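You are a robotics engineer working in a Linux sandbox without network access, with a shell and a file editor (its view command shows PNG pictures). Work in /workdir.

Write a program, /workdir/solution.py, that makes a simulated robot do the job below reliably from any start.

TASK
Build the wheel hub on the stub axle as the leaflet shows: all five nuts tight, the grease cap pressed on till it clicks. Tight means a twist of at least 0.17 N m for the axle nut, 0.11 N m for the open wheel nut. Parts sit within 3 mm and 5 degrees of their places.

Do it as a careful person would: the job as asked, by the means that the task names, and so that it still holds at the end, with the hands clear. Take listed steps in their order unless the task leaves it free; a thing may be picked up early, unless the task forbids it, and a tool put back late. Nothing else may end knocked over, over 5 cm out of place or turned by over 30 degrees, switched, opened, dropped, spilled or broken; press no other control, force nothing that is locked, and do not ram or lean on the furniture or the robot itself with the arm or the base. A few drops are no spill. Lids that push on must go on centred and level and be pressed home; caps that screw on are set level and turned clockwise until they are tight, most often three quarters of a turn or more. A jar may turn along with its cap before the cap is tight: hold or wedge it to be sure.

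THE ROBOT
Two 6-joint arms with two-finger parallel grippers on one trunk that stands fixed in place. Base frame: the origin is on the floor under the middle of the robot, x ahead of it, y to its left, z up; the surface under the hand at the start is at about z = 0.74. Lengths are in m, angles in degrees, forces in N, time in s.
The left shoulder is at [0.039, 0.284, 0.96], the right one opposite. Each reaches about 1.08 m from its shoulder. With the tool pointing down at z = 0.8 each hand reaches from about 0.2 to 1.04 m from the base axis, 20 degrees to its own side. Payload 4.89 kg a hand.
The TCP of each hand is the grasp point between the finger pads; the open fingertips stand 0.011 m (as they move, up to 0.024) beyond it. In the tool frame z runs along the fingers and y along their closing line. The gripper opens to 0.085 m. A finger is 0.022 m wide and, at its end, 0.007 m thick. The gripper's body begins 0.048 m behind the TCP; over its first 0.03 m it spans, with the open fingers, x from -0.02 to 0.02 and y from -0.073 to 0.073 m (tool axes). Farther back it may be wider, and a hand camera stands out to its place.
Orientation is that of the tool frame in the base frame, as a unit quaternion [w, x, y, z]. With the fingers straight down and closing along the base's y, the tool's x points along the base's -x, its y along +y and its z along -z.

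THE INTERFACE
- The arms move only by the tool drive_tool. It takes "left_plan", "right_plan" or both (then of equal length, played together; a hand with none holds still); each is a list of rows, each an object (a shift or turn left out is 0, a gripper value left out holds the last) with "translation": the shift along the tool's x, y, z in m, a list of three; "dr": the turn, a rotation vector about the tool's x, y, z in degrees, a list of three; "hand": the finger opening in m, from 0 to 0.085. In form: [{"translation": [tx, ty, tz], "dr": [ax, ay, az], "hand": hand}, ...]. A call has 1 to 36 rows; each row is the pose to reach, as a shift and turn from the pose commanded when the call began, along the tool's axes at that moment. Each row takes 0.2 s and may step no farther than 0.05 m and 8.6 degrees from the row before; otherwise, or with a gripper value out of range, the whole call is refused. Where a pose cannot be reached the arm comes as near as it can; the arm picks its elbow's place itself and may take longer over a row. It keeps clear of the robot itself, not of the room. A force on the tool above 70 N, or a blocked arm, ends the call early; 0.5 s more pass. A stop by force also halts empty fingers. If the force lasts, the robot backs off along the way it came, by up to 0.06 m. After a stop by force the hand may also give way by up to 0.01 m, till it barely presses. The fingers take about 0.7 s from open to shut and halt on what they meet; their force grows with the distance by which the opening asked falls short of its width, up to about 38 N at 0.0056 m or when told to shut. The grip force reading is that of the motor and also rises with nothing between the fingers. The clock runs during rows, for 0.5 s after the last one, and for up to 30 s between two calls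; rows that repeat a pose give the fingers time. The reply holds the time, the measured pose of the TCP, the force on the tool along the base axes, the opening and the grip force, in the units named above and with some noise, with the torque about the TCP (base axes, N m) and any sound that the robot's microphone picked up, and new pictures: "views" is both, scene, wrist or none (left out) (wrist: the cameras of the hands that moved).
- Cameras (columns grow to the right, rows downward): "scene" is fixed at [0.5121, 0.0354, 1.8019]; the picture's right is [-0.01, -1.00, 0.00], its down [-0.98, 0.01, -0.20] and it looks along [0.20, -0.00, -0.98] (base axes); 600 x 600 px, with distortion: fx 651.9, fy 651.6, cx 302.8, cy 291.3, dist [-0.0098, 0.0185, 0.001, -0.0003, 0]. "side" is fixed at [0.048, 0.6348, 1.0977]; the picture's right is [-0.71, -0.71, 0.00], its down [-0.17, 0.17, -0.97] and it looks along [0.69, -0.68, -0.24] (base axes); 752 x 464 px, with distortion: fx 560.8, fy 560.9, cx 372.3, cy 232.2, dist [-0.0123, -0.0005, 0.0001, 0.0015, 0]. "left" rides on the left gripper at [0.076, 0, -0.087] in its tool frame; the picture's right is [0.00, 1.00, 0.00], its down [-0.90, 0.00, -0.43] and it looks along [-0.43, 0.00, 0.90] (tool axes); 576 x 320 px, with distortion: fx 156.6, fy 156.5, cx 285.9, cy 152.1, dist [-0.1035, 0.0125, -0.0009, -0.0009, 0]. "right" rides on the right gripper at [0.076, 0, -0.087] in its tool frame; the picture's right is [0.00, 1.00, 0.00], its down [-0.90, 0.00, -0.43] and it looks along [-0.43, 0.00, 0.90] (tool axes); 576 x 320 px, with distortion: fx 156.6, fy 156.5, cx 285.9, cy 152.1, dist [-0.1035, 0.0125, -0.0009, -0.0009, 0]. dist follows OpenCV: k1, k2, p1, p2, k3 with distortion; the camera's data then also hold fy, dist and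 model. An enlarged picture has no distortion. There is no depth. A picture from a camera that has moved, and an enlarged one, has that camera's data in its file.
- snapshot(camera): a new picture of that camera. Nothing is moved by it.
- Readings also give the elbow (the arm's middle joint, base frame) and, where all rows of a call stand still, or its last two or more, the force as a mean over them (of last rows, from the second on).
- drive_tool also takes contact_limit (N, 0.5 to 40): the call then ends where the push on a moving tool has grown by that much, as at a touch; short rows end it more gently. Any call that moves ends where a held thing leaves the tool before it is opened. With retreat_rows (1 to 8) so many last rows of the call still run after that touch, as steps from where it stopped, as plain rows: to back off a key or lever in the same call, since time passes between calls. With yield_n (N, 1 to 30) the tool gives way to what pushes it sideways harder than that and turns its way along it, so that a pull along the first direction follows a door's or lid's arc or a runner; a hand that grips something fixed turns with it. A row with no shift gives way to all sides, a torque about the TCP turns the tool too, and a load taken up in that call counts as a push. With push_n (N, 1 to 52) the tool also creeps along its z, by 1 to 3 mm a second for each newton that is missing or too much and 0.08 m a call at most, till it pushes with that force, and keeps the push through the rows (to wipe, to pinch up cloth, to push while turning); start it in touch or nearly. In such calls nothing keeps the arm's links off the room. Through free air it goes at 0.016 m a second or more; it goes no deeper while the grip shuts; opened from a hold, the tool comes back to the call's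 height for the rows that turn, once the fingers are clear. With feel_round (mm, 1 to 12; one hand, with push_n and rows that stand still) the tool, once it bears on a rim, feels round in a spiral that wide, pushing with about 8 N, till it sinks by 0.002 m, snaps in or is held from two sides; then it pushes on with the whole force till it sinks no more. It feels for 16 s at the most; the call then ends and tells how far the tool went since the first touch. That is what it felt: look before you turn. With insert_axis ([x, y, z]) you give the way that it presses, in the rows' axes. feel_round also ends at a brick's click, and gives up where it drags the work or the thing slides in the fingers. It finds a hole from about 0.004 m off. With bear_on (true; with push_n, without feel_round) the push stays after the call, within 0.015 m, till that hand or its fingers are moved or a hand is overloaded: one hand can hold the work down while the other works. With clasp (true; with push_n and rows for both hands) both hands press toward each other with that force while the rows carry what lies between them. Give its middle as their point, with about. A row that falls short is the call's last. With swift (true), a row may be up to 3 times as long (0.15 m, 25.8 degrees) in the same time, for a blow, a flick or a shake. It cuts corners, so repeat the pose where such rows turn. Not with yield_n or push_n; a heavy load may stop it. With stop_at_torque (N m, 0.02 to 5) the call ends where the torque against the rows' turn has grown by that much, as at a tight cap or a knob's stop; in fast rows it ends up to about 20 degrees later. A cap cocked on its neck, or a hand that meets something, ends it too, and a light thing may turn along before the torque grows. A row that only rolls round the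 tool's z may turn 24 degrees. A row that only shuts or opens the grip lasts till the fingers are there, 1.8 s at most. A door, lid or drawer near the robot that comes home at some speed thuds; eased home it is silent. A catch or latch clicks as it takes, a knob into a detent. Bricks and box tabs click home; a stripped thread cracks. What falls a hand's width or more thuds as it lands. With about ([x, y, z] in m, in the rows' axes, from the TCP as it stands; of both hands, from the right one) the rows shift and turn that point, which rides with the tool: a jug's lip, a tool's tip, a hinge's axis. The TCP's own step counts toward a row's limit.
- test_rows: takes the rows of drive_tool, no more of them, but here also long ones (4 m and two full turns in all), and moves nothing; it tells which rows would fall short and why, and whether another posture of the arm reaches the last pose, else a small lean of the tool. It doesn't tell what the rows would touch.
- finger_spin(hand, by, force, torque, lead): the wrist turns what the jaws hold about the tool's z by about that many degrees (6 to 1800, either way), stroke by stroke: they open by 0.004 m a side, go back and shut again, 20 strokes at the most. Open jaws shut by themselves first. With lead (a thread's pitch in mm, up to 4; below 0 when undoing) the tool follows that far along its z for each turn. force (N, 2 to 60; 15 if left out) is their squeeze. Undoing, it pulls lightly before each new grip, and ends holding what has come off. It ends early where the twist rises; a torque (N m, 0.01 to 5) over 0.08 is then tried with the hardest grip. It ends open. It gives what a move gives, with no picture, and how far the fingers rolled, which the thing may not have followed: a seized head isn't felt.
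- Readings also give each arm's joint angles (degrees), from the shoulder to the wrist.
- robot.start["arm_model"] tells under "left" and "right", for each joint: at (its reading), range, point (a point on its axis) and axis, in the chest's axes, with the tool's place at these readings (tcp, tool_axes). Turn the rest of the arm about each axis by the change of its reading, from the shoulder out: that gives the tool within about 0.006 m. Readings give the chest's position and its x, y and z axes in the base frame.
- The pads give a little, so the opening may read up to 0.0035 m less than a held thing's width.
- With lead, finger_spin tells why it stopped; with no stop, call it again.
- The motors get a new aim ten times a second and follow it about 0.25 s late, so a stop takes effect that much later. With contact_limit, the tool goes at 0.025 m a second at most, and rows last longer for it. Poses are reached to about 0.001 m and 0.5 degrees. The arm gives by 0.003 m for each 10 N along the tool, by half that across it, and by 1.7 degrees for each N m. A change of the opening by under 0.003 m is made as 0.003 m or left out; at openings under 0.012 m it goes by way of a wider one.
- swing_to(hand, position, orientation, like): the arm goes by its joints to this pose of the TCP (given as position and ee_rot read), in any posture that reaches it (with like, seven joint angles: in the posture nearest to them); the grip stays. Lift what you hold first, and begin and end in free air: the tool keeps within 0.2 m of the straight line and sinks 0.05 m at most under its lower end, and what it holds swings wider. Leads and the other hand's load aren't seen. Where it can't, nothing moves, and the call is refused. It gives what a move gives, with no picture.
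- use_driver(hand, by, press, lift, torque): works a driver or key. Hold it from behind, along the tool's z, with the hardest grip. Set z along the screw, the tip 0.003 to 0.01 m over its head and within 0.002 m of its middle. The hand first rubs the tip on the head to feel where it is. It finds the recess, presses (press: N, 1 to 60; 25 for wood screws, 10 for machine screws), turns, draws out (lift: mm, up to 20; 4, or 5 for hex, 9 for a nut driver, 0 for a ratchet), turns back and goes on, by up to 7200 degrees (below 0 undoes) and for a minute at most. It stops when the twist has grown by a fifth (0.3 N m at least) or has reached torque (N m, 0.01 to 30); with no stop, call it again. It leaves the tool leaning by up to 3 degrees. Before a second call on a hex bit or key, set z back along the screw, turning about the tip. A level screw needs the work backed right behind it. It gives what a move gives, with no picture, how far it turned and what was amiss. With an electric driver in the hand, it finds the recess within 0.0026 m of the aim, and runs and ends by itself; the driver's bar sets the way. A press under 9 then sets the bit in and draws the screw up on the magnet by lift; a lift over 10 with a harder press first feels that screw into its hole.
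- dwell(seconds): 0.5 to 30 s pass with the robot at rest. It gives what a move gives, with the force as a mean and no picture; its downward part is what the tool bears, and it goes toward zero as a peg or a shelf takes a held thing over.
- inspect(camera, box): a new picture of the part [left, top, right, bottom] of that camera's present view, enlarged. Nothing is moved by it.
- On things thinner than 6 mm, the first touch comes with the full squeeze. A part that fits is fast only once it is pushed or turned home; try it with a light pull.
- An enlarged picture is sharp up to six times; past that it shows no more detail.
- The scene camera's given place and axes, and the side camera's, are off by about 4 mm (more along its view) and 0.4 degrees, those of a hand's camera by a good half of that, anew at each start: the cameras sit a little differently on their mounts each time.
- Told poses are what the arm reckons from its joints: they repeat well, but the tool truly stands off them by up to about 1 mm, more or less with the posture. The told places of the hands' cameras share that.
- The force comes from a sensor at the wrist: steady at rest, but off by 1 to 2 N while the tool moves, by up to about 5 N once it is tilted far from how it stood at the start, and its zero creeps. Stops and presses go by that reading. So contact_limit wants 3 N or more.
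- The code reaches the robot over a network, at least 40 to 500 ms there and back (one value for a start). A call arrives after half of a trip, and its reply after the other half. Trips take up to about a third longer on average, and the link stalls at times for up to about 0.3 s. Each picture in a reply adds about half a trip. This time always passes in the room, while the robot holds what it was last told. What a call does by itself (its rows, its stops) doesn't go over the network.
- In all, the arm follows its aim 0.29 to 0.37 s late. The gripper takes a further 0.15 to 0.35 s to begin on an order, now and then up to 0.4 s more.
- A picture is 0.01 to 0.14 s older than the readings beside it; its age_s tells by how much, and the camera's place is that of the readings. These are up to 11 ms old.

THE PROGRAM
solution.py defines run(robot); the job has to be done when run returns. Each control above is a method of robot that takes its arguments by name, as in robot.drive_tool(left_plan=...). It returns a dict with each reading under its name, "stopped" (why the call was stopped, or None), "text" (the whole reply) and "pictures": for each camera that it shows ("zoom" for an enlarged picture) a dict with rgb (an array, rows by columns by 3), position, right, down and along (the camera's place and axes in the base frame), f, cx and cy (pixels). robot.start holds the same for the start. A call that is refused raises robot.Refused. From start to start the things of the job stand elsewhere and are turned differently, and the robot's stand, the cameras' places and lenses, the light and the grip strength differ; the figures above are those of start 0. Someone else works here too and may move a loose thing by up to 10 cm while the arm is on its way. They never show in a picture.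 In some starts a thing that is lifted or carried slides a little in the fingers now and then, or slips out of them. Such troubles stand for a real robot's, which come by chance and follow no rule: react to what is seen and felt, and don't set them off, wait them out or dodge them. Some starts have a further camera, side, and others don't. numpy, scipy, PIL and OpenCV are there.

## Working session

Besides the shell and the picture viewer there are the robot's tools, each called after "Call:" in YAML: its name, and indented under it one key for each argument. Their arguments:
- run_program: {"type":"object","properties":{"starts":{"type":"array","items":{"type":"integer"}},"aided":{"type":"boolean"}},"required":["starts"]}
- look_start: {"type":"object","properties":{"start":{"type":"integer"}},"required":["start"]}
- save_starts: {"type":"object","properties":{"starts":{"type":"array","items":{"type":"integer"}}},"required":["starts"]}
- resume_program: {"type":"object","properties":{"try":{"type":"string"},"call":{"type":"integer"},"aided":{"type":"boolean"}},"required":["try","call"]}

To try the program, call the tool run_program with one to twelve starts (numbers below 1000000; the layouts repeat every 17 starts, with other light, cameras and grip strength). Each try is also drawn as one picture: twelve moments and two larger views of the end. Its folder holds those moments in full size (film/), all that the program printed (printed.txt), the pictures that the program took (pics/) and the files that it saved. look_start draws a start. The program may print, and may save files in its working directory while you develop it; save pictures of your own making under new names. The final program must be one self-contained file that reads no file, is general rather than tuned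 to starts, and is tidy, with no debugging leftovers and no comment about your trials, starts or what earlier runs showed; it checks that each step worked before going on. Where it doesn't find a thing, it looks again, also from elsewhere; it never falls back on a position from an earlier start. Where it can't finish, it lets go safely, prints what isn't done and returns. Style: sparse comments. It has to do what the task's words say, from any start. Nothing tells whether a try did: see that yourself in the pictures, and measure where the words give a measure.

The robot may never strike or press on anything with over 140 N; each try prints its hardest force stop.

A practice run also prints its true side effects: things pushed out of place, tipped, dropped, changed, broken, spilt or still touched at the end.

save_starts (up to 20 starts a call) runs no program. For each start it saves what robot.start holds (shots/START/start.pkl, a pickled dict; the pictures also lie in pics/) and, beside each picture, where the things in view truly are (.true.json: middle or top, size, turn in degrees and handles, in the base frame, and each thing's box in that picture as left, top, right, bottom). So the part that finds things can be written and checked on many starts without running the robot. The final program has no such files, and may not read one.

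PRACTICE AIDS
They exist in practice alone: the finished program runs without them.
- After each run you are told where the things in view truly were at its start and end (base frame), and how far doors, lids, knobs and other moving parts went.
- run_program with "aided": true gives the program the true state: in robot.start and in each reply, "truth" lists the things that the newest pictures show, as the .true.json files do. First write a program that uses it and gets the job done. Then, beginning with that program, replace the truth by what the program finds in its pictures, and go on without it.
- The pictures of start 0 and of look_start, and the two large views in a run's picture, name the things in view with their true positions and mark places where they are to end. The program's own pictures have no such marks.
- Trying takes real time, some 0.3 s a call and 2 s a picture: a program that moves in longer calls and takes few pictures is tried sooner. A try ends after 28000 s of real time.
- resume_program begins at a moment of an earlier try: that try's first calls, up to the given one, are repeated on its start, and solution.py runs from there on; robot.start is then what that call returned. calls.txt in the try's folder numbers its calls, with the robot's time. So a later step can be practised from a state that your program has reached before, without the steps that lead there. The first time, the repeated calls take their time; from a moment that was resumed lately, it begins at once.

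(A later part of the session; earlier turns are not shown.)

```bash
cd /workdir && ls && wc -l src/*.py dev/*.py && cat src/a_shapes.py
```

```text
dev
pics
runs
shots
solution.py
src
src_old1
start0
   264 src/a_shapes.py
   211 src/b_vision.py
   119 src/c_hand.py
    79 src/d_bench.py
    26 src/dbg.py
    49 dev/base0.py
    15 dev/build.py
    42 dev/cal.py
    28 dev/dims.py
    11 dev/dm.py
    30 dev/fing.py
    18 dev/lf.py
    10 dev/lf2.py
   699 dev/lib.py
     8 dev/mont.py
    31 dev/scan.py
    13 dev/scan2.py
    23 dev/scan3.py
    61 dev/util.py
    71 dev/vis0.py
    26 dev/x1.py
    43 dev/x2.py
    35 dev/x3.py
    24 dev/x3c.py
    21 dev/x4.py
    25 dev/x5.py
    32 dev/x6.py
    44 dev/xc.py
  2058 total
"""Builds the trailer hub on its stub axle: the left hand assembles, the right one fetches far parts."""
import cv2
import numpy as np
from scipy.spatial.transform import Rotation

MM = 1e-3
UP = np.array([0.0, 0.0, 1.0])
DOWN = np.diag([-1.0, 1.0, -1.0])


def unit(v):
    return v / np.maximum(np.linalg.norm(v, axis=-1, keepdims=True), 1e-12)


def turned(rotvec):
    return Rotation.from_rotvec(rotvec).as_matrix()


def rotvec_of(R):
    return Rotation.from_matrix(R).as_rotvec()


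def about_z(degrees):
    return turned(np.radians(degrees) * UP)


def bearing_of(v):
    return np.degrees(np.arctan2(v[1], v[0]))


def wrapped(angle, period=360):
    return (angle + period / 2) % period - period / 2


def swing(a, b):
    """The shortest rotation vector that takes direction a to direction b."""
    axis = np.cross(a, b)
    return unit(axis) * np.arctan2(np.linalg.norm(axis), a @ b)


def gap(a, b):
    return float(np.hypot(a[0] - b[0], a[1] - b[1]))


# Shapes are given in mm, from the middle of their underside. An edge row is a point and its direction.

def ring(radius, z, at=(0, 0), count=None):
    count = count or int(np.clip(4 * radius, 20, 100))
    a = np.arange(count) * 2 * np.pi / count
    c, s = np.cos(a), np.sin(a)
    return np.c_[(at[0] + radius * c) * MM, (at[1] + radius * s) * MM, np.full(count, z * MM), -s, c, 0 * a]


def line(a, b, count):
    a, b = np.array(a, float), np.array(b, float)
    return np.c_[np.linspace(a, b, count) * MM, np.tile(unit(b - a), (count, 1))]


def polygon(sides, flat, z, count, at=(0, 0), turn=0):
    half = 0.8 * flat * np.tan(np.pi / sides)
    side = line((flat, -half, z), (flat, half, z), count)
    turns = [about_z(turn + 360 * k / sides) for k in range(sides)]
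    return np.vstack([np.c_[side[:, :3] @ R.T + np.r_[at, 0] * MM, side[:, 3:] @ R.T] for R in turns])


def hexagon_edges(flat, bore, height):
    corners = [about_z(30 + 60 * k) @ [flat / np.cos(np.pi / 6), 0, 0] for k in range(6)]
    uprights = [line(c + 2 * UP, c + (height - 2) * UP, 5) for c in corners]
    return [polygon(6, flat, height, 8), polygon(6, flat, 0, 5), ring(bore, height, count=36)] + uprights


class Shape:
    """Edges to match in pictures, and tubes (bore, radius, bottom, top, x, y) that hide and obstruct."""

    def __init__(self, name, edges, tubes, walls=(), sides=0, period=0, grip=(0, 0), reversible=True):
        self.name, self.sides, self.period, self.reversible = name, sides, period, reversible
        self.width, self.grip_height = np.array(grip) * MM
        self.edges = np.vstack(edges)
        self.tubes = np.array([tuple(t) + (0, 0)[:6 - len(t)] for t in tubes]) * MM
        self.walls = [tuple(w) + (0, 0)[:5 - len(w)] for w in walls]
        self.height = self.tubes[:, 3].max()
        self.radius = np.hypot(*self.edges[:, :2].T).max()

    def outline(self, eye):
        """All edges, with the outlines of round walls (radius, bottom, top, x, y) as seen from eye."""
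        rows = [self.edges]
        for radius, low, high, x, y in self.walls:
            sight = eye[:2] / MM - (x, y)
            spread = np.degrees(np.arccos(min(1, radius / max(np.hypot(*sight), 1e-6))))
            for sign in (-1, 1):
                foot = about_z(bearing_of(sight) + sign * spread) @ [radius, 0, 0] + (x, y, 0)
                rows.append(line(foot + low * UP, foot + high * UP, 12))
        return np.vstack(rows)

    def distance(self, points):
        """Roughly how far the points lie outside the shape; below 0 inside."""
        z, distances = points[..., 2], []
        for bore, radius, low, high, x, y in self.tubes:
            flat = points[..., :2] - (x, y)
            r = outer = np.hypot(flat[..., 0], flat[..., 1])
            if self.sides:
                a = np.arange(self.sides) * 2 * np.pi / self.sides
                outer = (flat @ [np.cos(a), np.sin(a)]).max(-1)
            distances.append(np.max([bore - r if bore else outer - radius, outer - radius, low - z, z - high], 0))
        return np.min(distances, 0)

    def contains(self, points):
        inside = (np.abs(points) < (self.radius, self.radius, self.height)).all(-1)
        inside[inside] = self.distance(points[inside]) < -1e-4
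        return inside


class Easel(Shape):
    """A card that leans back over its foot."""

    def __init__(self, name, length, depth, height, lean):
        self.size, self.lean = np.array([depth / 2, length / 2, height]) * MM, np.radians(lean)
        top = height * np.tan(self.lean) - depth / 2
        corners = [(-depth / 2, length / 2, 0), (-depth / 2, -length / 2, 0),
                   (top, -length / 2, height), (top, length / 2, height)]
        super().__init__(name, [line(corners[k - 1], corners[k], 40) for k in range(4)], [(0, 0, 0, height)])

    def distance(self, points):
        front = points[..., 2] * np.sin(self.lean) - (points[..., 0] + self.size[0]) * np.cos(self.lean)
        return np.maximum(front, (np.abs(points) - self.size).max(-1))


STUDS = [(70, 0), (0, 70), (-70, 0), (0, -70)]
BOLTS = [(x, y) for x in (-50.2, 50.2) for y in (-50.2, 50.2)]
RIM = ring(84.15, 0, (-70, 0), 400)

LEAFLET = Easel('leaflet', 420, 193, 265, 29.3)
PEG = Shape('peg', [polygon(4, 30, 8, 16)], [(0, 30, 0, 8), (0, 11, 0, 17), (0, 6, 0, 23)], sides=4, period=90)
PLATE = Shape('plate', [polygon(4, 59.5, 9.8, 15)], [(0, 60, 0, 9.8)] + [(0, 5, 0, 13.4) + at for at in BOLTS],
              sides=4)
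AXLE = Shape('stub axle',
             [ring(6.45, 108.6, count=40), ring(30, 15.8), ring(21, 30.8), ring(14, 40), PLATE.edges]
             + [polygon(6, 4.85, 13.45, 3, at, 30) for at in BOLTS],
             [(0, 30, 0, 15.8), (0, 21, 0, 30.8), (0, 14, 0, 40), (0, 10.2, 0, 88), (0, 8.1, 0, 106.5),
              (0, 6.4, 0, 108.6)], period=180)
BEARING = Shape('bearing',
                [ring(r, z, count=60) for r in (11.25, 14.2, 20, 22.5) for z in (0, 14)]
                + [ring(23.5, 1, count=40)],
                [(10, 23.5, 1, 13), (11.2, 22.5, 0, 14)], walls=[(23.5, 2, 12)], grip=(47, 7))
SPACER = Shape('spacer', [ring(14, 22), ring(11.25, 22), ring(14, 0), ring(11.25, 0)],
               [(11.2, 14, 0, 22), (10.2, 14, 1, 21)], walls=[(14, 2, 20)], grip=(28, 8))
HUB = Shape('hub',
            [ring(84.15, 22.3), ring(26.73, 52, count=50), ring(24.75, 52, count=70), ring(28.9, 44, count=50),
             ring(28.9, 22.3, count=50), ring(18.84, 35.7)] + [ring(4.44, 44.8, at) for at in STUDS],
            [(18.8, 84.1, 15, 22.3), (18.8, 28.9, 0, 35.7), (23.6, 28.9, 0, 44), (23.6, 26.7, 0, 50.7),
             (24.7, 26.7, 0, 52)] + [(0, 5.7, 22, 43) + at for at in STUDS],
            walls=[(5.8, 24, 42) + at for at in STUDS], period=90, grip=(58, 30), reversible=False)
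STUD = Shape('stud', [ring(4.44, 22.5, count=30), ring(5.8, 0, count=30), RIM[RIM[:, 0] > 0.009]],
             [(0, 5.7, 0, 21), (0, 4.4, 0, 22.5)], walls=[(5.8, 2, 20)])
WASHER = Shape('washer', [ring(17.05, 3.5), ring(9.1, 3.5), ring(17.05, 0, count=40)], [(9, 17.05, 0, 3.5)],
               grip=(34, -1))
AXLE_NUT = Shape('axle nut', hexagon_edges(12, 8.3, 14), [(8.3, 12, 0, 14)], sides=6, period=60, grip=(24, 4))
CAP = Shape('grease cap', [ring(28.9, 29.5), ring(30, 27.4), ring(30, 0), ring(27, 0)],
            [(26.8, 30, 0, 27.4), (0, 28.7, 27, 29.5), (0, 18, 27, 32)], walls=[(30, 2, 25)], grip=(60, 12),
            reversible=False)
WHEEL_NUT = Shape('wheel nut', hexagon_edges(9.5, 6.3, 19), [(6.3, 9.5, 0, 19)], sides=6, period=60, grip=(19, 9))


def fingertip(opening):
    """How far the fingertips stand beyond the TCP."""
    return np.interp(opening, np.array([19, 28, 38, 47, 60, 73, 85]) * MM,
                     np.array([24.2, 23.7, 22.7, 21.4, 18.9, 15.4, 11]) * MM)


class Gripper:
    """The gripper at one opening, as boxes (x, x, y, y, z, z) in the tool frame, mirrored in y."""

    radius = height = 0.08

    def __init__(self, opening):
        self.half, self.tip = w, tip = opening / 2 / MM, fingertip(opening) / MM
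        self.boxes = np.array([(-11.2, 11.2, w - 0.5, w + 7, tip - 38, tip),
                               (-7.5, 7.5, w, w + 14, tip - 38, tip - 6),
                               (-18, 18, w - 3, w + 26, tip - 55, tip - 37),
                               (-18, 18, 0, 55 + 0.43 * w, -80, tip - 52),
                               (-40, 45, 0, 45, -240, -72),
                               (40, 100, 0, 20, -125, -74)]) * MM

    def contains(self, points):
        inside = np.abs(points[..., 0]) < 0.018
        p = points[inside]
        p[:, 1] = np.abs(p[:, 1])
        inside[inside] = np.any([((p > box[::2]) & (p < box[1::2])).all(-1) for box in self.boxes[:4]], 0)
        return inside

    def outline(self, eye):
        rows, tip = [], self.tip - 0.3
        for s in (-1, 1):
            y = s * self.half
            rows += [line((-5, y, tip), (5, y, tip), 14),
                     line((-11.17, y, tip - 7), (-11.17, y, tip - 33), 24),
                     line((11.1, y + s * 6.26, tip - 5), (11.1, y + s * 6.26, tip - 12), 10),
                     line((10.1, y + s * 2, tip - 2.6), (10.1, y + s * 5.5, tip - 2.6), 10)]
        return np.vstack(rows)

    def surface(self):
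        grids = []
        for box in self.boxes:
            axes = [np.linspace(a, b, 2 + int((b - a) / 0.009)) for a, b in box.reshape(3, 2)]
            grids.append(np.stack(np.meshgrid(axes[0], axes[1], axes[2][[0, -1]]), -1).reshape(-1, 3))
        half = np.vstack(grids)
        return np.vstack([half, half * (1, -1, 1)])


class Body:
    """A shape at a pose; match tells how well a picture bore that pose out."""

    def __init__(self, shape, p, R=None, match=0.0):
        self.shape, self.match = shape, match
        self.p, self.R = np.array(p, float), np.eye(3) if R is None else R

    def world(self, points):
        return np.asarray(points) @ self.R.T + self.p

    def local(self, points):
        return (points - self.p) @ self.R

    def relative_to(self, frame):
        return Body(self.shape, frame.local(self.p), frame.R.T @ self.R, self.match)

    def carried_by(self, frame):
        return Body(self.shape, frame.world(self.p), frame.R @ self.R, self.match)

    def distance(self, points):
        return self.shape.distance(self.local(points))

    def shifted(self, by):
        return Body(self.shape, self.p + by, self.R, self.match)

    def turned(self, R):
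        """The body turned about its middle."""
        return Body(self.shape, self.middle + R @ (self.p - self.middle), R @ self.R, self.match)

    def resting_on(self, place):
        """The body as it is turned, with its middle over the place and its lowest edge at that height."""
        return self.shifted(place - np.r_[self.middle[:2], self.lowest])

    @property
    def lowest(self):
        _, radius, low, high, x, y = self.shape.tubes.T
        centres = [self.world(np.c_[x, y, z])[:, 2] for z in (low, high)]
        rims = np.min(centres) if self.shape.sides else np.min(centres - radius * np.hypot(*self.R[2, :2]))
        return min(rims, self.world(self.shape.edges[:, :3])[:, 2].min())

    @property
    def middle(self):
        return self.world(UP * self.shape.height / 2)

    @property
    def yaw(self):
        return bearing_of(self.R[:, 0])

    @property
    def tilt(self):
        return np.degrees(np.arccos(np.clip(self.R[2, 2], -1, 1)))

    def __repr__(self):  #D
        lean = np.degrees(swing(UP, self.R[:, 2] * np.sign(self.R[2, 2])))[:2]  #D
        return f'<{getattr(self.shape, "name", "tool")} {np.round(self.p * 1000, 1)} yaw {self.yaw:.1f} lean {lean.round(1)} m {self.match:.2f}>'  #D
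```

```bash
cd /workdir && cat src/b_vision.py
```

```text
class View:
    """An undistorted picture with its camera's pose, and the matching of shapes to its edges."""

    def __init__(self, picture, eye, axes, blockers=()):
        self.rgb, self.eye, self.axes, self.blockers = picture['rgb'], eye, axes, list(blockers)
        self.f, self.centre = picture['f'], np.array([picture['cx'], picture['cy']])
        self.image = cv2.GaussianBlur(np.sqrt(self.rgb.astype(np.float32) + 12) * 20, (0, 0), 0.9)
        gx, gy = (cv2.Sobel(self.image, cv2.CV_32F, dx, 1 - dx, scale=0.25) for dx in (1, 0))
        power = (gx * gx + gy * gy).sum(2)
        self.grain = max(1.5, float(np.sqrt(np.median(power))))
        self.directions = (np.dstack([(gx * gx - gy * gy).sum(2), (2 * gx * gy).sum(2)])
                           / (power + (4 * self.grain) ** 2)[..., None])

    def pixel(self, points):
        q = (points - self.eye) @ self.axes
        return q[..., :2] / np.maximum(q[..., 2:], 1e-3) * self.f + self.centre

    def ray(self, pixels):
        flat = (pixels - self.centre) / self.f
        return np.concatenate([flat, np.ones_like(flat[..., :1])], -1) @ self.axes.T

    def at_height(self, pixels, z):
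        rays = self.ray(np.asarray(pixels, float))
        return self.eye + rays * (z - self.eye[2]) / rays[..., 2:]

    def shows(self, points, border=3):
        pixels = self.pixel(points)
        return ((pixels > border) & (pixels < np.array(self.rgb.shape[1::-1]) - 1 - border)).all(-1)

    def metres_per_pixel(self, point):
        return (point - self.eye) @ self.axes[:, 2] / self.f

    @staticmethod
    def sample(image, pixels):
        pixels = pixels.astype(np.float32)
        return cv2.remap(image, pixels[..., 0], pixels[..., 1], cv2.INTER_LINEAR)

    def unhidden(self, points, bodies):
        clear, sights = self.shows(points), unit(self.eye - points)
        for body in list(bodies) + self.blockers:
            size = np.hypot(body.shape.radius, body.shape.height)
            near = clear & (np.linalg.norm(np.cross(body.p - points, sights), axis=1) < size)
            if near.any():
                far = np.linalg.norm(body.p - points[near], axis=1).max() + size
                steps = np.geomspace(6e-4, min(far, 0.33), 40 if far < 0.1 else 56)[:, None]
                rays = body.local(points[near])[:, None] + steps * (sights[near] @ body.R)[:, None]
                clear[near] = ~body.shape.contains(rays).any(1)
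        return clear

    def visible_edges(self, body, others=()):
        edges = body.shape.outline(body.local(self.eye))
        itself = [body] if isinstance(body.shape, Shape) else []
        return edges[self.unhidden(body.world(edges[:, :3]), itself + list(others))]

    def project_edges(self, body, edges):
        points = body.world(edges[:, :3])
        pixels = self.pixel(points)
        return pixels, unit(self.pixel(points + 1e-4 * edges[:, 3:] @ body.R.T) - pixels)

    def search(self, poses, shifts, step, others=(), count=1):
        """The best few of the given poses under the given shifts, by how the picture's edges run."""
        blur = max(1.0, 0.6 * step / self.metres_per_pixel(poses[0].p))
        field = cv2.GaussianBlur(self.directions, (0, 0), blur)
        scores = np.zeros((len(poses), len(shifts)))
        moves = (shifts @ self.axes).astype(np.float32)
        for i, body in enumerate(poses):
            edges = self.visible_edges(body, others)
            if len(edges) < 20:
                continue
            edges = edges[::1 + len(edges) // (260 if len(shifts) * len(poses) < 30000 else 110)]
            _, t = self.project_edges(body, edges)
            wanted = np.c_[t[:, 1] ** 2 - t[:, 0] ** 2, -2 * t[:, 0] * t[:, 1]].astype(np.float32).ravel()
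            points = ((body.world(edges[:, :3]) - self.eye) @ self.axes).astype(np.float32)
            for k in range(0, len(shifts), 4000):
                x, y, z = (points[:, j] + moves[k:k + 4000, j, None] for j in range(3))
                scale = np.float32(self.f) / np.maximum(z, 1e-3)
                seen = cv2.remap(field, x * scale + float(self.centre[0]), y * scale + float(self.centre[1]),
                                 cv2.INTER_LINEAR)
                scores[i, k:k + 4000] = seen.reshape(len(x), -1) @ wanted / len(edges)
        which, scores, best = scores.argmax(0), scores.max(0), []
        while len(best) < count and (not best or scores.max() > 0.12):
            k = np.argmax(scores)
            body = poses[which[k]]
            best.append(Body(body.shape, body.p + shifts[k], body.R, scores[k]))
            scores[np.linalg.norm(shifts - shifts[k], axis=1) < 0.01] = 0
        return best

    def busy(self, points, radius):
        """Which of the points have edges near them in the picture."""
        size = 1 + 2 * int(radius / self.metres_per_pixel(points[len(points) // 2]))
        density = cv2.blur(np.hypot(*self.directions.transpose(2, 0, 1)), (size, size))
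        u, v = np.clip(self.pixel(points), 0, np.array(density.shape[::-1]) - 1).astype(int).T
        return self.shows(points) & (density[v, u] > np.clip(1.5 * np.median(density), 0.08, 0.2))

    def edge_planes(self, body, edges, reach):
        """For each edge point, the plane through the eye and the picture's edge beside it."""
        pixels, t = self.project_edges(body, edges)
        normal = np.c_[t[:, 1], -t[:, 0]]
        k = np.arange(-reach - 2, reach + 3)
        across = pixels[:, None] + k[:, None] * normal[:, None]
        profile = np.mean([self.sample(self.image, across + d * t[:, None]) for d in (-1.5, 0, 1.5)], 0)
        slope = np.linalg.norm(profile[:, 2:] - profile[:, :-2], axis=2)
        before, here, after, k = slope[:, :-2], slope[:, 1:-1], slope[:, 2:], k[2:-2]
        peaks = (here > before) & (here >= after) & (here > 2.5 * self.grain)
        i = np.arange(len(edges)), np.argmax(peaks * np.sqrt(here) * np.exp(-(k / reach) ** 2), 1)
        bend = np.minimum(before[i] - 2 * here[i] + after[i], -1e-6)
        hits = pixels + (k[i[1]] + np.clip((before[i] - after[i]) / bend / 2, -0.5, 0.5))[:, None] * normal
        return unit(np.cross(self.ray(hits), self.ray(hits + t))), peaks[i]

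    def fit(self, body, shift_spread, turn_spread, others=(), reaches=(6, 4, 3, 2, 2)):
        """Refines a pose; the spreads (m, degrees, by base axis) say how far it may be off."""
        start, body = body, Body(body.shape, body.p, body.R)
        stiffness = 4 / np.r_[np.ones(3) * shift_spread, np.radians(np.ones(3) * turn_spread)] ** 2
        scale = self.metres_per_pixel(body.p)
        for reach in reaches:
            edges = self.visible_edges(body, others)
            if len(edges) < 20:
                return Body(body.shape, body.p, body.R)
            planes, found = self.edge_planes(body, edges, reach)
            for _ in range(4):
                arms = edges[:, :3] @ body.R.T
                error = ((arms + body.p - self.eye) * planes).sum(1) / scale
                J = np.c_[planes, np.cross(arms, planes)] / scale
                weight = found / (1 + (4 * error / reach) ** 2)
                strayed = np.r_[body.p - start.p, rotvec_of(body.R @ start.R.T)]
                step = -np.linalg.solve(J.T @ (J * weight[:, None]) + np.diag(stiffness),
                                        J.T @ (weight * error) + stiffness * strayed)
                body.p, body.R = body.p + step[:3], turned(step[3:]) @ body.R
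            body.match = float(np.mean(found & (np.abs(error) < 1.2)))
        return body

    def refine(self, body, margin, span, others=(), height_spread=0.002, lean_spread=0.3):
        """Searches closely round a pose, and fits the best one."""
        step = max(0.6 * MM, margin / 15, self.metres_per_pixel(body.p))
        poses = yaws(body, min(span, body.shape.period), np.degrees(1.5 * step / body.shape.radius))
        best = self.search(poses, lattice(step, margin, margin), step, others)[0]
        return self.fit(best, (0.003, 0.003, height_spread), (lean_spread, lean_spread, 8), others)

    def draw(self, bodies, name, others=()):  #D
        im = self.rgb[:, :, ::-1].copy()  #D
        for b in bodies:  #D
            for u in self.pixel(b.world(self.visible_edges(b, others)[:, :3])):  #D
                im[int(round(u[1])), int(round(u[0]))] = (0, 255, 0)  #D
        cv2.putText(im, name, (3, 14), 0, 0.5, (0, 255, 255), 1)  #D
        cv2.imwrite(f'dbg_{name}.jpg', im, [1, 92])  #D
        return im  #D


def lattice(step, x, y, z=0.0):
    axes = [np.arange(-round(r / step), round(r / step) + 1) * step for r in (x, y, z)]
    return np.stack(np.meshgrid(*axes), -1).reshape(-1, 3)


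def yaws(body, span, step):
    """The body, and its like at other turns about its axis."""
    count = max(1, round(span / np.clip(step, 1.5, 8)))
    return [Body(body.shape, body.p, body.R @ about_z(span * ((k + 0.5) / count - 0.5))) for k in range(count)]


def standing(shape):
    return yaws(Body(shape, np.zeros(3)), shape.period, 8)


def toppled(shape):
    """The ways in which a part lies after a fall."""
    lying = Body(shape, np.zeros(3), turned((0, np.pi / 2, 0)))
    poses = [lying.turned(about_z(a)) for a in range(0, 180 if shape.reversible else 360, 10)]
    poses = poses if shape.height > shape.radius / 2 else []
    if not shape.reversible:
        poses.append(Body(shape, np.zeros(3), DOWN))
    return [body.resting_on(np.zeros(3)) for body in poses]


def camera_axes(picture):
    u, _, vt = np.linalg.svd(np.array([picture['right'], picture['down'], picture['along']]).T)
    return u @ vt


def raw_pixels(lens, eye, axes, points):
    """Where points lie in a camera's own, distorted picture."""
    q = (points - eye) @ axes
    flat = q[:, :2] / np.maximum(q[:, 2:], 1e-3)
    r2 = np.minimum((flat ** 2).sum(1, keepdims=True), 6)
    k1, k2 = lens.get('dist', (0, 0))[:2]
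    return flat * (1 + k1 * r2 + k2 * r2 ** 2) * lens['f'] + (lens['cx'], lens['cy'])


def box_round(lens, pixels):
    """A box of the picture's proportions round the pixels, enlarging six times at most."""
    size = np.array(lens['rgb'].shape[1::-1], float)
    low, high = pixels.min(0), pixels.max(0)
    half = size * np.clip(((high - low) / size).max(), 1 / 6, 1) / 2
    middle = np.clip((low + high) / 2, half, size - half)
    return [int(round(v)) for v in np.r_[middle - half, middle + half]]


def tile_boxes(lens, pixels):
    """Overlapping boxes that show all the pixels three times enlarged."""
    size = np.array(lens['rgb'].shape[1::-1], float)
    pixels = pixels[((pixels > 0) & (pixels < size)).all(1)]
    if not len(pixels):
        return []
    span, high = size / 3, pixels.max(0)
    low = np.minimum(pixels.min(0), size - span)
    counts = np.maximum(1, np.ceil((high - low - span) / (0.75 * span)) + 1).astype(int)
    lefts, tops = (np.linspace(low[i], max(low[i], high[i] - span[i]), counts[i]) for i in (0, 1))
    corners = [np.array([u, v]) for u in lefts for v in tops]
    return [[int(v) for v in np.r_[c, c + span]] for c in corners
            if (np.abs(pixels - c - span / 2) < 0.4 * span).all(1).any()]
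```

```bash
cd /workdir && cat src/c_hand.py src/d_bench.py src/dbg.py dev/build.py
```

```text
CAMERA_AT = np.array([0.0757, 0.0, -0.0867])
CAMERA_AXES = camera_axes({'right': (0, 1, 0), 'down': (-0.9023, 0, -0.431), 'along': (-0.431, 0, 0.9023)})
OPEN = 0.085


def attitude(yaw, lean=(0, 0, 0)):
    """The tool pointing down, turned by yaw and then leaned by a rotation vector."""
    return turned(lean) @ about_z(yaw) @ DOWN


class Hand:
    def __init__(self, robot, readings, side):
        self.robot, self.readings, self.side = robot, readings, side
        self.lens = robot.start['pictures'].get(side) or robot.snapshot(camera=side)['pictures'][side]
        self.base = np.array([0.06, 0.42 if side == 'left' else -0.42])
        self.mount = Body(None, CAMERA_AT, CAMERA_AXES)
        self.aim = self.tool

    def call(self, name, **arguments):
        reply = getattr(self.robot, name)(**arguments)
        self.readings.update(reply)
        trace(self, name, arguments, reply)  #D
        return reply

    def reading(self, name):
        return np.array(self.readings[f'{self.side}_{name}'])

    @property
    def width(self):
        return float(self.reading('grip_width'))

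    @property
    def tool(self):
        R = Rotation.from_quat(np.roll(self.reading('ee_rot'), -1)).as_matrix()
        return Body(Gripper(self.width), self.reading('position'), R)

    def heading(self, p):
        """The yaw at which the wrist is in the middle of its range, with the hand at p."""
        reach = max(gap(p, self.base), 0.15)
        return bearing_of(p[:2] - self.base) + np.degrees(np.arcsin(0.127 / reach)) * np.sign(self.base[1])

    def angles(self, p, R):
        lean = swing(-UP, R[:, 2])
        yaw = bearing_of((turned(-lean) @ R @ DOWN)[:, 0])
        return self.heading(p) + wrapped(yaw - self.heading(p)), lean

    def rows(self, p, R, step):
        tool = self.aim
        (yaw0, lean0), (yaw1, lean1) = self.angles(tool.p, tool.R), self.angles(p, R)
        turn = abs(yaw1 - yaw0) + np.degrees(np.linalg.norm(lean1 - lean0))
        count = max(1, int(np.ceil(max(np.linalg.norm(p - tool.p) / step, turn / 8))))
        return [(tool.p + s * (p - tool.p), attitude(yaw0 + s * (yaw1 - yaw0), lean0 + s * (lean1 - lean0)))
                for s in np.arange(1, count + 1) / count]

    def plan(self, poses, opening=None):
        grip = {} if opening is None else {'hand': float(np.clip(opening, 0, OPEN))}
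        return {f'{self.side}_plan': [
            {'translation': self.aim.local(p).tolist(), 'dr': np.degrees(rotvec_of(self.aim.R.T @ R)).tolist(), **grip}
            for p, R in poses]}

    def drive(self, poses, opening=None, **options):
        """Plays the poses, and keeps track of the commanded pose, from which the next rows count."""
        reply = self.call('drive_tool', **self.plan(poses, opening), **options)
        (p, R), tool = poses[-1], self.tool
        shift, turn = tool.p - p, rotvec_of(tool.R @ R.T)
        if reply['stopped'] or np.linalg.norm(shift) > 2 * MM or np.linalg.norm(turn) > np.radians(1):
            self.aim = tool
        else:
            self.aim = Body(None, p + shift / 4, turned(turn / 4) @ R)
        return reply

    def move(self, p, R=None, step=0.04, opening=None, hold=1, **options):
        p, R = np.array(p, float), self.aim.R if R is None else R
        poses = self.rows(p, R, step)
        for _ in range(len(poses) // 20):
            reply = self.drive(poses[:20], opening, **options)
            poses = self.rows(p, R, step)
            if reply['stopped']:
                return reply
        return self.drive((poses + poses[-1:] * hold)[:36], opening, **options)

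    def stay(self, rows, opening=None, **options):
        aim = self.aim
        reply = self.call('drive_tool', **self.plan([(aim.p, aim.R)] * rows, opening), **options)
        if 'push_n' in options or reply['stopped']:
            self.aim = self.tool
        return reply

    def view(self, points):
        """An enlarged picture of the points from the hand's camera."""
        tool = self.tool
        camera = self.mount.carried_by(tool)
        box = box_round(self.lens, raw_pixels(self.lens, camera.p, camera.R, points))
        picture = self.call('inspect', camera=self.side, box=box)['pictures']['zoom']
        tool.R = camera_axes(picture) @ CAMERA_AXES.T
        camera = self.mount.carried_by(tool)
        view = View(picture, camera.p, camera.R, [tool])
        view.tool = tool
        keep(view)  #D
        return view

    def view_of(self, body, margin):
        rim = ring((body.shape.radius + margin) / MM, 0, count=12)[:, :3]
        return self.view(body.world(np.vstack([rim - UP * margin / 2, rim + UP * (body.shape.height + margin / 2)])))

    def calibrate(self):
        """Finds how the camera sits on the hand from the open fingers in its picture."""
        tool = self.tool
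        view = self.view(tool.world(tool.shape.outline(None)[:, :3] * (1, 1.3, 1)))
        tool, view.blockers = view.tool, []
        seen = view.search([tool], lattice(1.5 * MM, 0.009, 0.009, 0.012) @ view.axes.T, 1.5 * MM)[0]
        seen = view.fit(seen, 0.005, 0.3)
        view.draw([seen], f'{count()}_fingers')  #D
        if seen.match > 0.7:
            self.mount = Body(None, view.eye, view.axes).relative_to(seen)
        log('mount', self.side, (self.mount.p - CAMERA_AT) * 1000, np.degrees(rotvec_of(self.mount.R @ CAMERA_AXES.T)), seen.match)  #D
        return seen.match > 0.7


TABLE = 0.74
AREA = np.array([0.78, 0.05, TABLE]), (0.36, 0.52)
SMALL_PARTS = (BEARING, SPACER, WASHER, AXLE_NUT, CAP, WHEEL_NUT)
SURE, DOUBTFUL = 0.72, 0.45


class Bench:
    """What is known to stand on the table."""

    def __init__(self):
        self.level = TABLE
        self.axle = self.leaflet = self.peg = None
        self.loose, self.fitted = [], []

    @property
    def hub(self):
        return next((b for b in self.fitted if b.shape is HUB), None)

    @property
    def fixtures(self):
        plate = self.axle and Body(PLATE, self.axle.p, self.axle.R)
        return [b for b in (self.axle, plate, self.leaflet, self.peg) if b] + self.fitted

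    def around(self, part=None):
        return [b for b in self.fixtures + self.loose if b is not part]

    def ground(self, points):
        """The points, put on the table, the axle's plate or the fitted hub's flange."""
        z = np.full(len(points), self.level)
        if self.axle:
            flat = self.axle.local(points)[:, :2]
            z[np.abs(flat).max(1) < 0.06] += 9.8 * MM
            if self.hub:
                z[np.hypot(*flat.T) < HUB.radius] = self.hub.p[2] + 22.3 * MM
        return np.c_[points[:, :2], z]

    def scan(self, view, poses, places, step, count):
        """Fits to the likeliest few of the poses, tried at all the places."""
        if not len(places):
            return []
        middle = view.at_height(np.array(view.rgb.shape[1::-1]) / 2, self.level)
        peaks = view.search([b.shifted(middle) for b in poses], places - middle, step, count=count)
        others = [b for b in self.fixtures if b.shape is not poses[0].shape]
        return [view.refine(b, 1.2 * step, 90 if b.shape is HUB else 12, others, 0.004)
                for b in peaks if b.match > 0.15]

    def find_large(self, view, shape, span, area=AREA):
        step = 0.004 if shape.radius < 0.1 else 0.008
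        places = lattice(step, *area[1]) + area[0]
        found = self.scan(view, yaws(Body(shape, np.zeros(3)), span, np.degrees(step / shape.radius)),
                          places[view.shows(places, -150)], step, 4)
        best = max(found, key=lambda b: b.match, default=None)
        log('large', best, [round(b.match, 2) for b in found])  #D
        return best if best and best.match > 0.65 else None

    def spot(self, view, poses):
        """What a picture shows of the given poses of small things, anywhere on the bench."""
        step = 0.002
        places = lattice(step, *AREA[1]) + AREA[0]
        places = self.ground(places[view.shows(places, 10)])
        places = places[view.busy(places, 0.02) | view.busy(places, 0.033)] if len(places) else places
        places = places[view.unhidden(places + 0.002 * UP, [self.leaflet] if self.leaflet else [])]
        found = []
        for group in filter(None, poses):
            room = min(group[0].shape.radius, 0.02 if group[0].tilt < 45 else 0.007) + 0.024
            free = np.hypot(*(places - self.axle.p)[:, :2].T) > room if self.axle else slice(None)
            found += self.scan(view, group, places[free], step, 6)
        return [b for b in found if b.match > DOUBTFUL and view.shows(b.world(b.shape.edges[:, :3])).mean() > 0.9]

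    def sorted_out(self, candidates, known=()):
        """The candidates, best first, without those that overlap a better one or a known thing."""
        kept = list(known)
        for body in sorted(candidates, key=lambda b: -b.match - 4 * b.shape.radius):
            rivals = [b for b in kept if {b.shape, body.shape} != {PEG, WASHER}]
            if all(gap(b.middle, body.middle) > 0.7 * max(b.shape.radius, body.shape.radius) + 0.006 for b in rivals):
                kept.append(body)
        return kept[len(known):]


import pickle
np.set_printoptions(suppress=True, precision=2, linewidth=200)
_N = [0]
def count(): return f'{_N[0]:03d}'
_LOG = []
def out(*a):
    if not _LOG: _LOG.append(open('log.txt', 'w'))
    print(*a, file=_LOG[0], flush=True)
def log(*a): out('   ', *a)
def keep(view):
    s = dict(rgb=cv2.imencode('.png', view.rgb)[1], f=view.f, cx=view.centre[0], cy=view.centre[1], eye=view.eye, axes=view.axes)
    if hasattr(view, 'tool'): s.update(p=view.tool.p, R=view.tool.R, w=view.tool.shape.half * 2e-3)
    pickle.dump(s, open(f'view_{count()}.pkl', 'wb'))
def trace(h, name, a, r):
    _N[0] += 1
    if name == 'inspect': return
    opts = {k: v for k, v in a.items() if 'plan' not in k}
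    plan = a.get(h.side + '_plan')
    extra = [l for l in r['text'].split('\n') if not l.startswith(('time', 'left_', 'right_', 'chest', 'left joints allow', 'right joints allow'))]
    if name == 'test_rows':
        out(f'[{_N[0]}] test_rows', r['text'][:200]); return
    t = h.tool; yaw, lean = h.angles(t.p, t.R)
    out(f'[{_N[0]}] {r.get("time")} {h.side[0].upper()} {name[:6]}', f'n{len(plan)}' if plan else '', f'h{plan[-1]["hand"]*1000:.0f}' if plan and 'hand' in plan[-1] else '', opts or '', (t.p * 1000).round(1), f'yaw {yaw:.1f}', np.degrees(lean[:2]).round(1),
          'F', np.array(r.get(h.side + '_mean force', h.reading('force'))).round(1), 'T', h.reading('wrist_torque'), f'w {h.width*1000:.1f} g {h.reading("gripper_force")}', ' | '.join(extra).replace('the force on the tool changed by as much as was asked', 'CONTACT').split('; the commanded')[0])
import sys,glob,re
final='final' in sys.argv[1:]
extra=[a for a in sys.argv[1:] if a.endswith('.py')]
out=''
for f in sorted(glob.glob('/workdir/src/[a-z]_*.py')):
    out+=open(f).read()
if final:
    out='\n'.join(l for l in out.split('\n') if not l.rstrip().endswith('#D'))
    out=re.sub(r'\n{4,}','\n\n\n',out); out=re.sub(r'\n\n\n(?= )','\n\n',out).rstrip()+'\n'
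else:
    out+=open('/workdir/src/dbg.py').read()
    open('/workdir/dev/lib.py','w').write(out)
    for e in extra: out+='\n\n'+open(e).read()
if 'lib' not in sys.argv[1:]: open('/workdir/solution.py','w').write(out)
compile(out,'solution.py','exec')
```

```bash
cd /workdir; cat dev/util.py; cat dev/dm.py
```

```text
import json, glob, pickle, cv2, numpy as np
def loadpic(path):
    path=path[:-4] if path.endswith('.png') else path
    d=json.load(open(path+'.json'))
    for k in ('position','right','down','along','dist'):
        if k in d: d[k]=np.array(d[k],float)
    d['rgb']=cv2.imread(path+'.png')[:,:,::-1].copy()
    return d
def truth(i):
    th={}
    for f in glob.glob(f'/workdir/shots/{i}/pics/*.true.json'):
        for t in json.load(open(f))['things']:
            th[(t['name'],tuple(t['centre']))]=t
    return list(th.values())
def proj(p,P):
    P=np.asarray(P,float)-p['position']
    z=P@p['along']; x=P@p['right']/z; y=P@p['down']/z
    if 'dist' in p:
        k1,k2,p1,p2,k3=p['dist']; r=x*x+y*y; g=1+k1*r+k2*r*r+k3*r**3
        x,y=x*g+2*p1*x*y+p2*(r+2*x*x), y*g+p1*(r+2*y*y)+2*p2*x*y
    return np.stack([x*p['f']+p['cx'],y*p.get('fy',p['f'])+p['cy']],-1)
def back(p,uv,z):
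    uv=np.asarray(uv,float).reshape(-1,1,2)
    K=np.array([[p['f'],0,p['cx']],[0,p.get('fy',p['f']),p['cy']],[0,0,1]])
    n=cv2.undistortPoints(uv,K,p.get('dist',np.zeros(5))).reshape(-1,2)
    d=n[:,:1]*p['right']+n[:,1:]*p['down']+p['along']
    return p['position']+d*((z-p['position'][2])/d[:,2:])
def montage(ims,cols,out,bgr=True):
    ims=list(ims); h=max(i.shape[0] for i in ims); w=max(i.shape[1] for i in ims)
    rows=-(-len(ims)//cols); M=np.zeros((rows*h,cols*w,3),np.uint8)
    for k,i in enumerate(ims):
        if i.ndim==2: i=np.dstack([i]*3)
        M[k//cols*h:k//cols*h+i.shape[0],k%cols*w:k%cols*w+i.shape[1]]=i
    cv2.imwrite(out,M if bgr else M[:,:,::-1])
def plane_view(p,origin,ex,ey,xr,yr,res,grid=None):
    xs=np.arange(xr[0],xr[1],res); ys=np.arange(yr[1],yr[0],-res)
    X,Y=np.meshgrid(xs,ys)
    P=np.asarray(origin)+X[...,None]*np.asarray(ex)+Y[...,None]*np.asarray(ey)
    uv=proj(p,P).astype(np.float32)
    im=cv2.remap(p['rgb'],uv[...,0],uv[...,1],cv2.INTER_CUBIC)[:,:,::-1].copy()
    if grid:
        ov=im.copy()
        for x in np.arange(np.ceil(xr[0]/grid),xr[1]/grid):
            u=int(round((x*grid-xr[0])/res)); cv2.line(ov,(u,0),(u,im.shape[0]),(0,255,255),1)
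            if x%2==0: cv2.putText(im,'%g'%round(x*grid*1000,1),(u+2,12),0,0.4,(0,0,255),1); cv2.putText(ov,'%g'%round(x*grid*1000,1),(u+2,12),0,0.4,(0,0,255),1)
        for y in np.arange(np.ceil(yr[0]/grid),yr[1]/grid):
            v=int(round((yr[1]-y*grid)/res)); cv2.line(ov,(0,v),(im.shape[1],v),(0,255,255),1)
            if y%2==0: cv2.putText(im,'%g'%round(y*grid*1000,1),(2,v-2),0,0.4,(0,0,255),1); cv2.putText(ov,'%g'%round(y*grid*1000,1),(2,v-2),0,0.4,(0,0,255),1)
        im=cv2.addWeighted(im,0.7,ov,0.3,0)
    return im
def profile(p,c,xr,yr,res,grid=0.005):
    d=np.asarray(c)-p['position']; d[2]=0; d/=np.linalg.norm(d)
    return plane_view(p,c,[d[1],-d[0],0],[0,0,1],xr,yr,res,grid)

def load_view(path, lib):
    s=pickle.load(open(path,'rb'))
    pic=dict(rgb=cv2.imdecode(s['rgb'],1),f=s['f'],cx=s['cx'],cy=s['cy'])
    v=lib.View(pic,s['eye'],s['axes']); v.name=path.split('view_')[1][:3]; v.tool=None
    if 'p' in s:
        v.tool=lib.Body(lib.Gripper(s['w']),s['p'],s['R']); v.blockers=[v.tool]
    return v
import sys,glob; sys.path.insert(0,'/workdir/dev')
from util import *
run=glob.glob(f'/workdir/runs/{int(sys.argv[1]):03d}_*')[0]
ims=[]
for a in sys.argv[2:]:
    if '-' in a and a.replace('-','').isdigit():
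        lo,hi=map(int,a.split('-')); fs=[f for f in sorted(glob.glob(f'{run}/**/dbg_*.jpg',recursive=True)) if lo<=int(f.split('dbg_')[1].split('_')[0])<=hi]
    else: fs=sorted(glob.glob(f'{run}/**/dbg_{int(a):03d}*.jpg' if a.isdigit() else f'{run}/**/*{a}*g',recursive=True))
    ims+=[cv2.imread(f) for f in fs]
ims=[i if i.shape[0]<=320 else cv2.resize(i,None,fx=320/i.shape[0],fy=320/i.shape[0],interpolation=cv2.INTER_AREA) for i in ims]
montage(ims,min(3,len(ims)),'/tmp/a.png')
```

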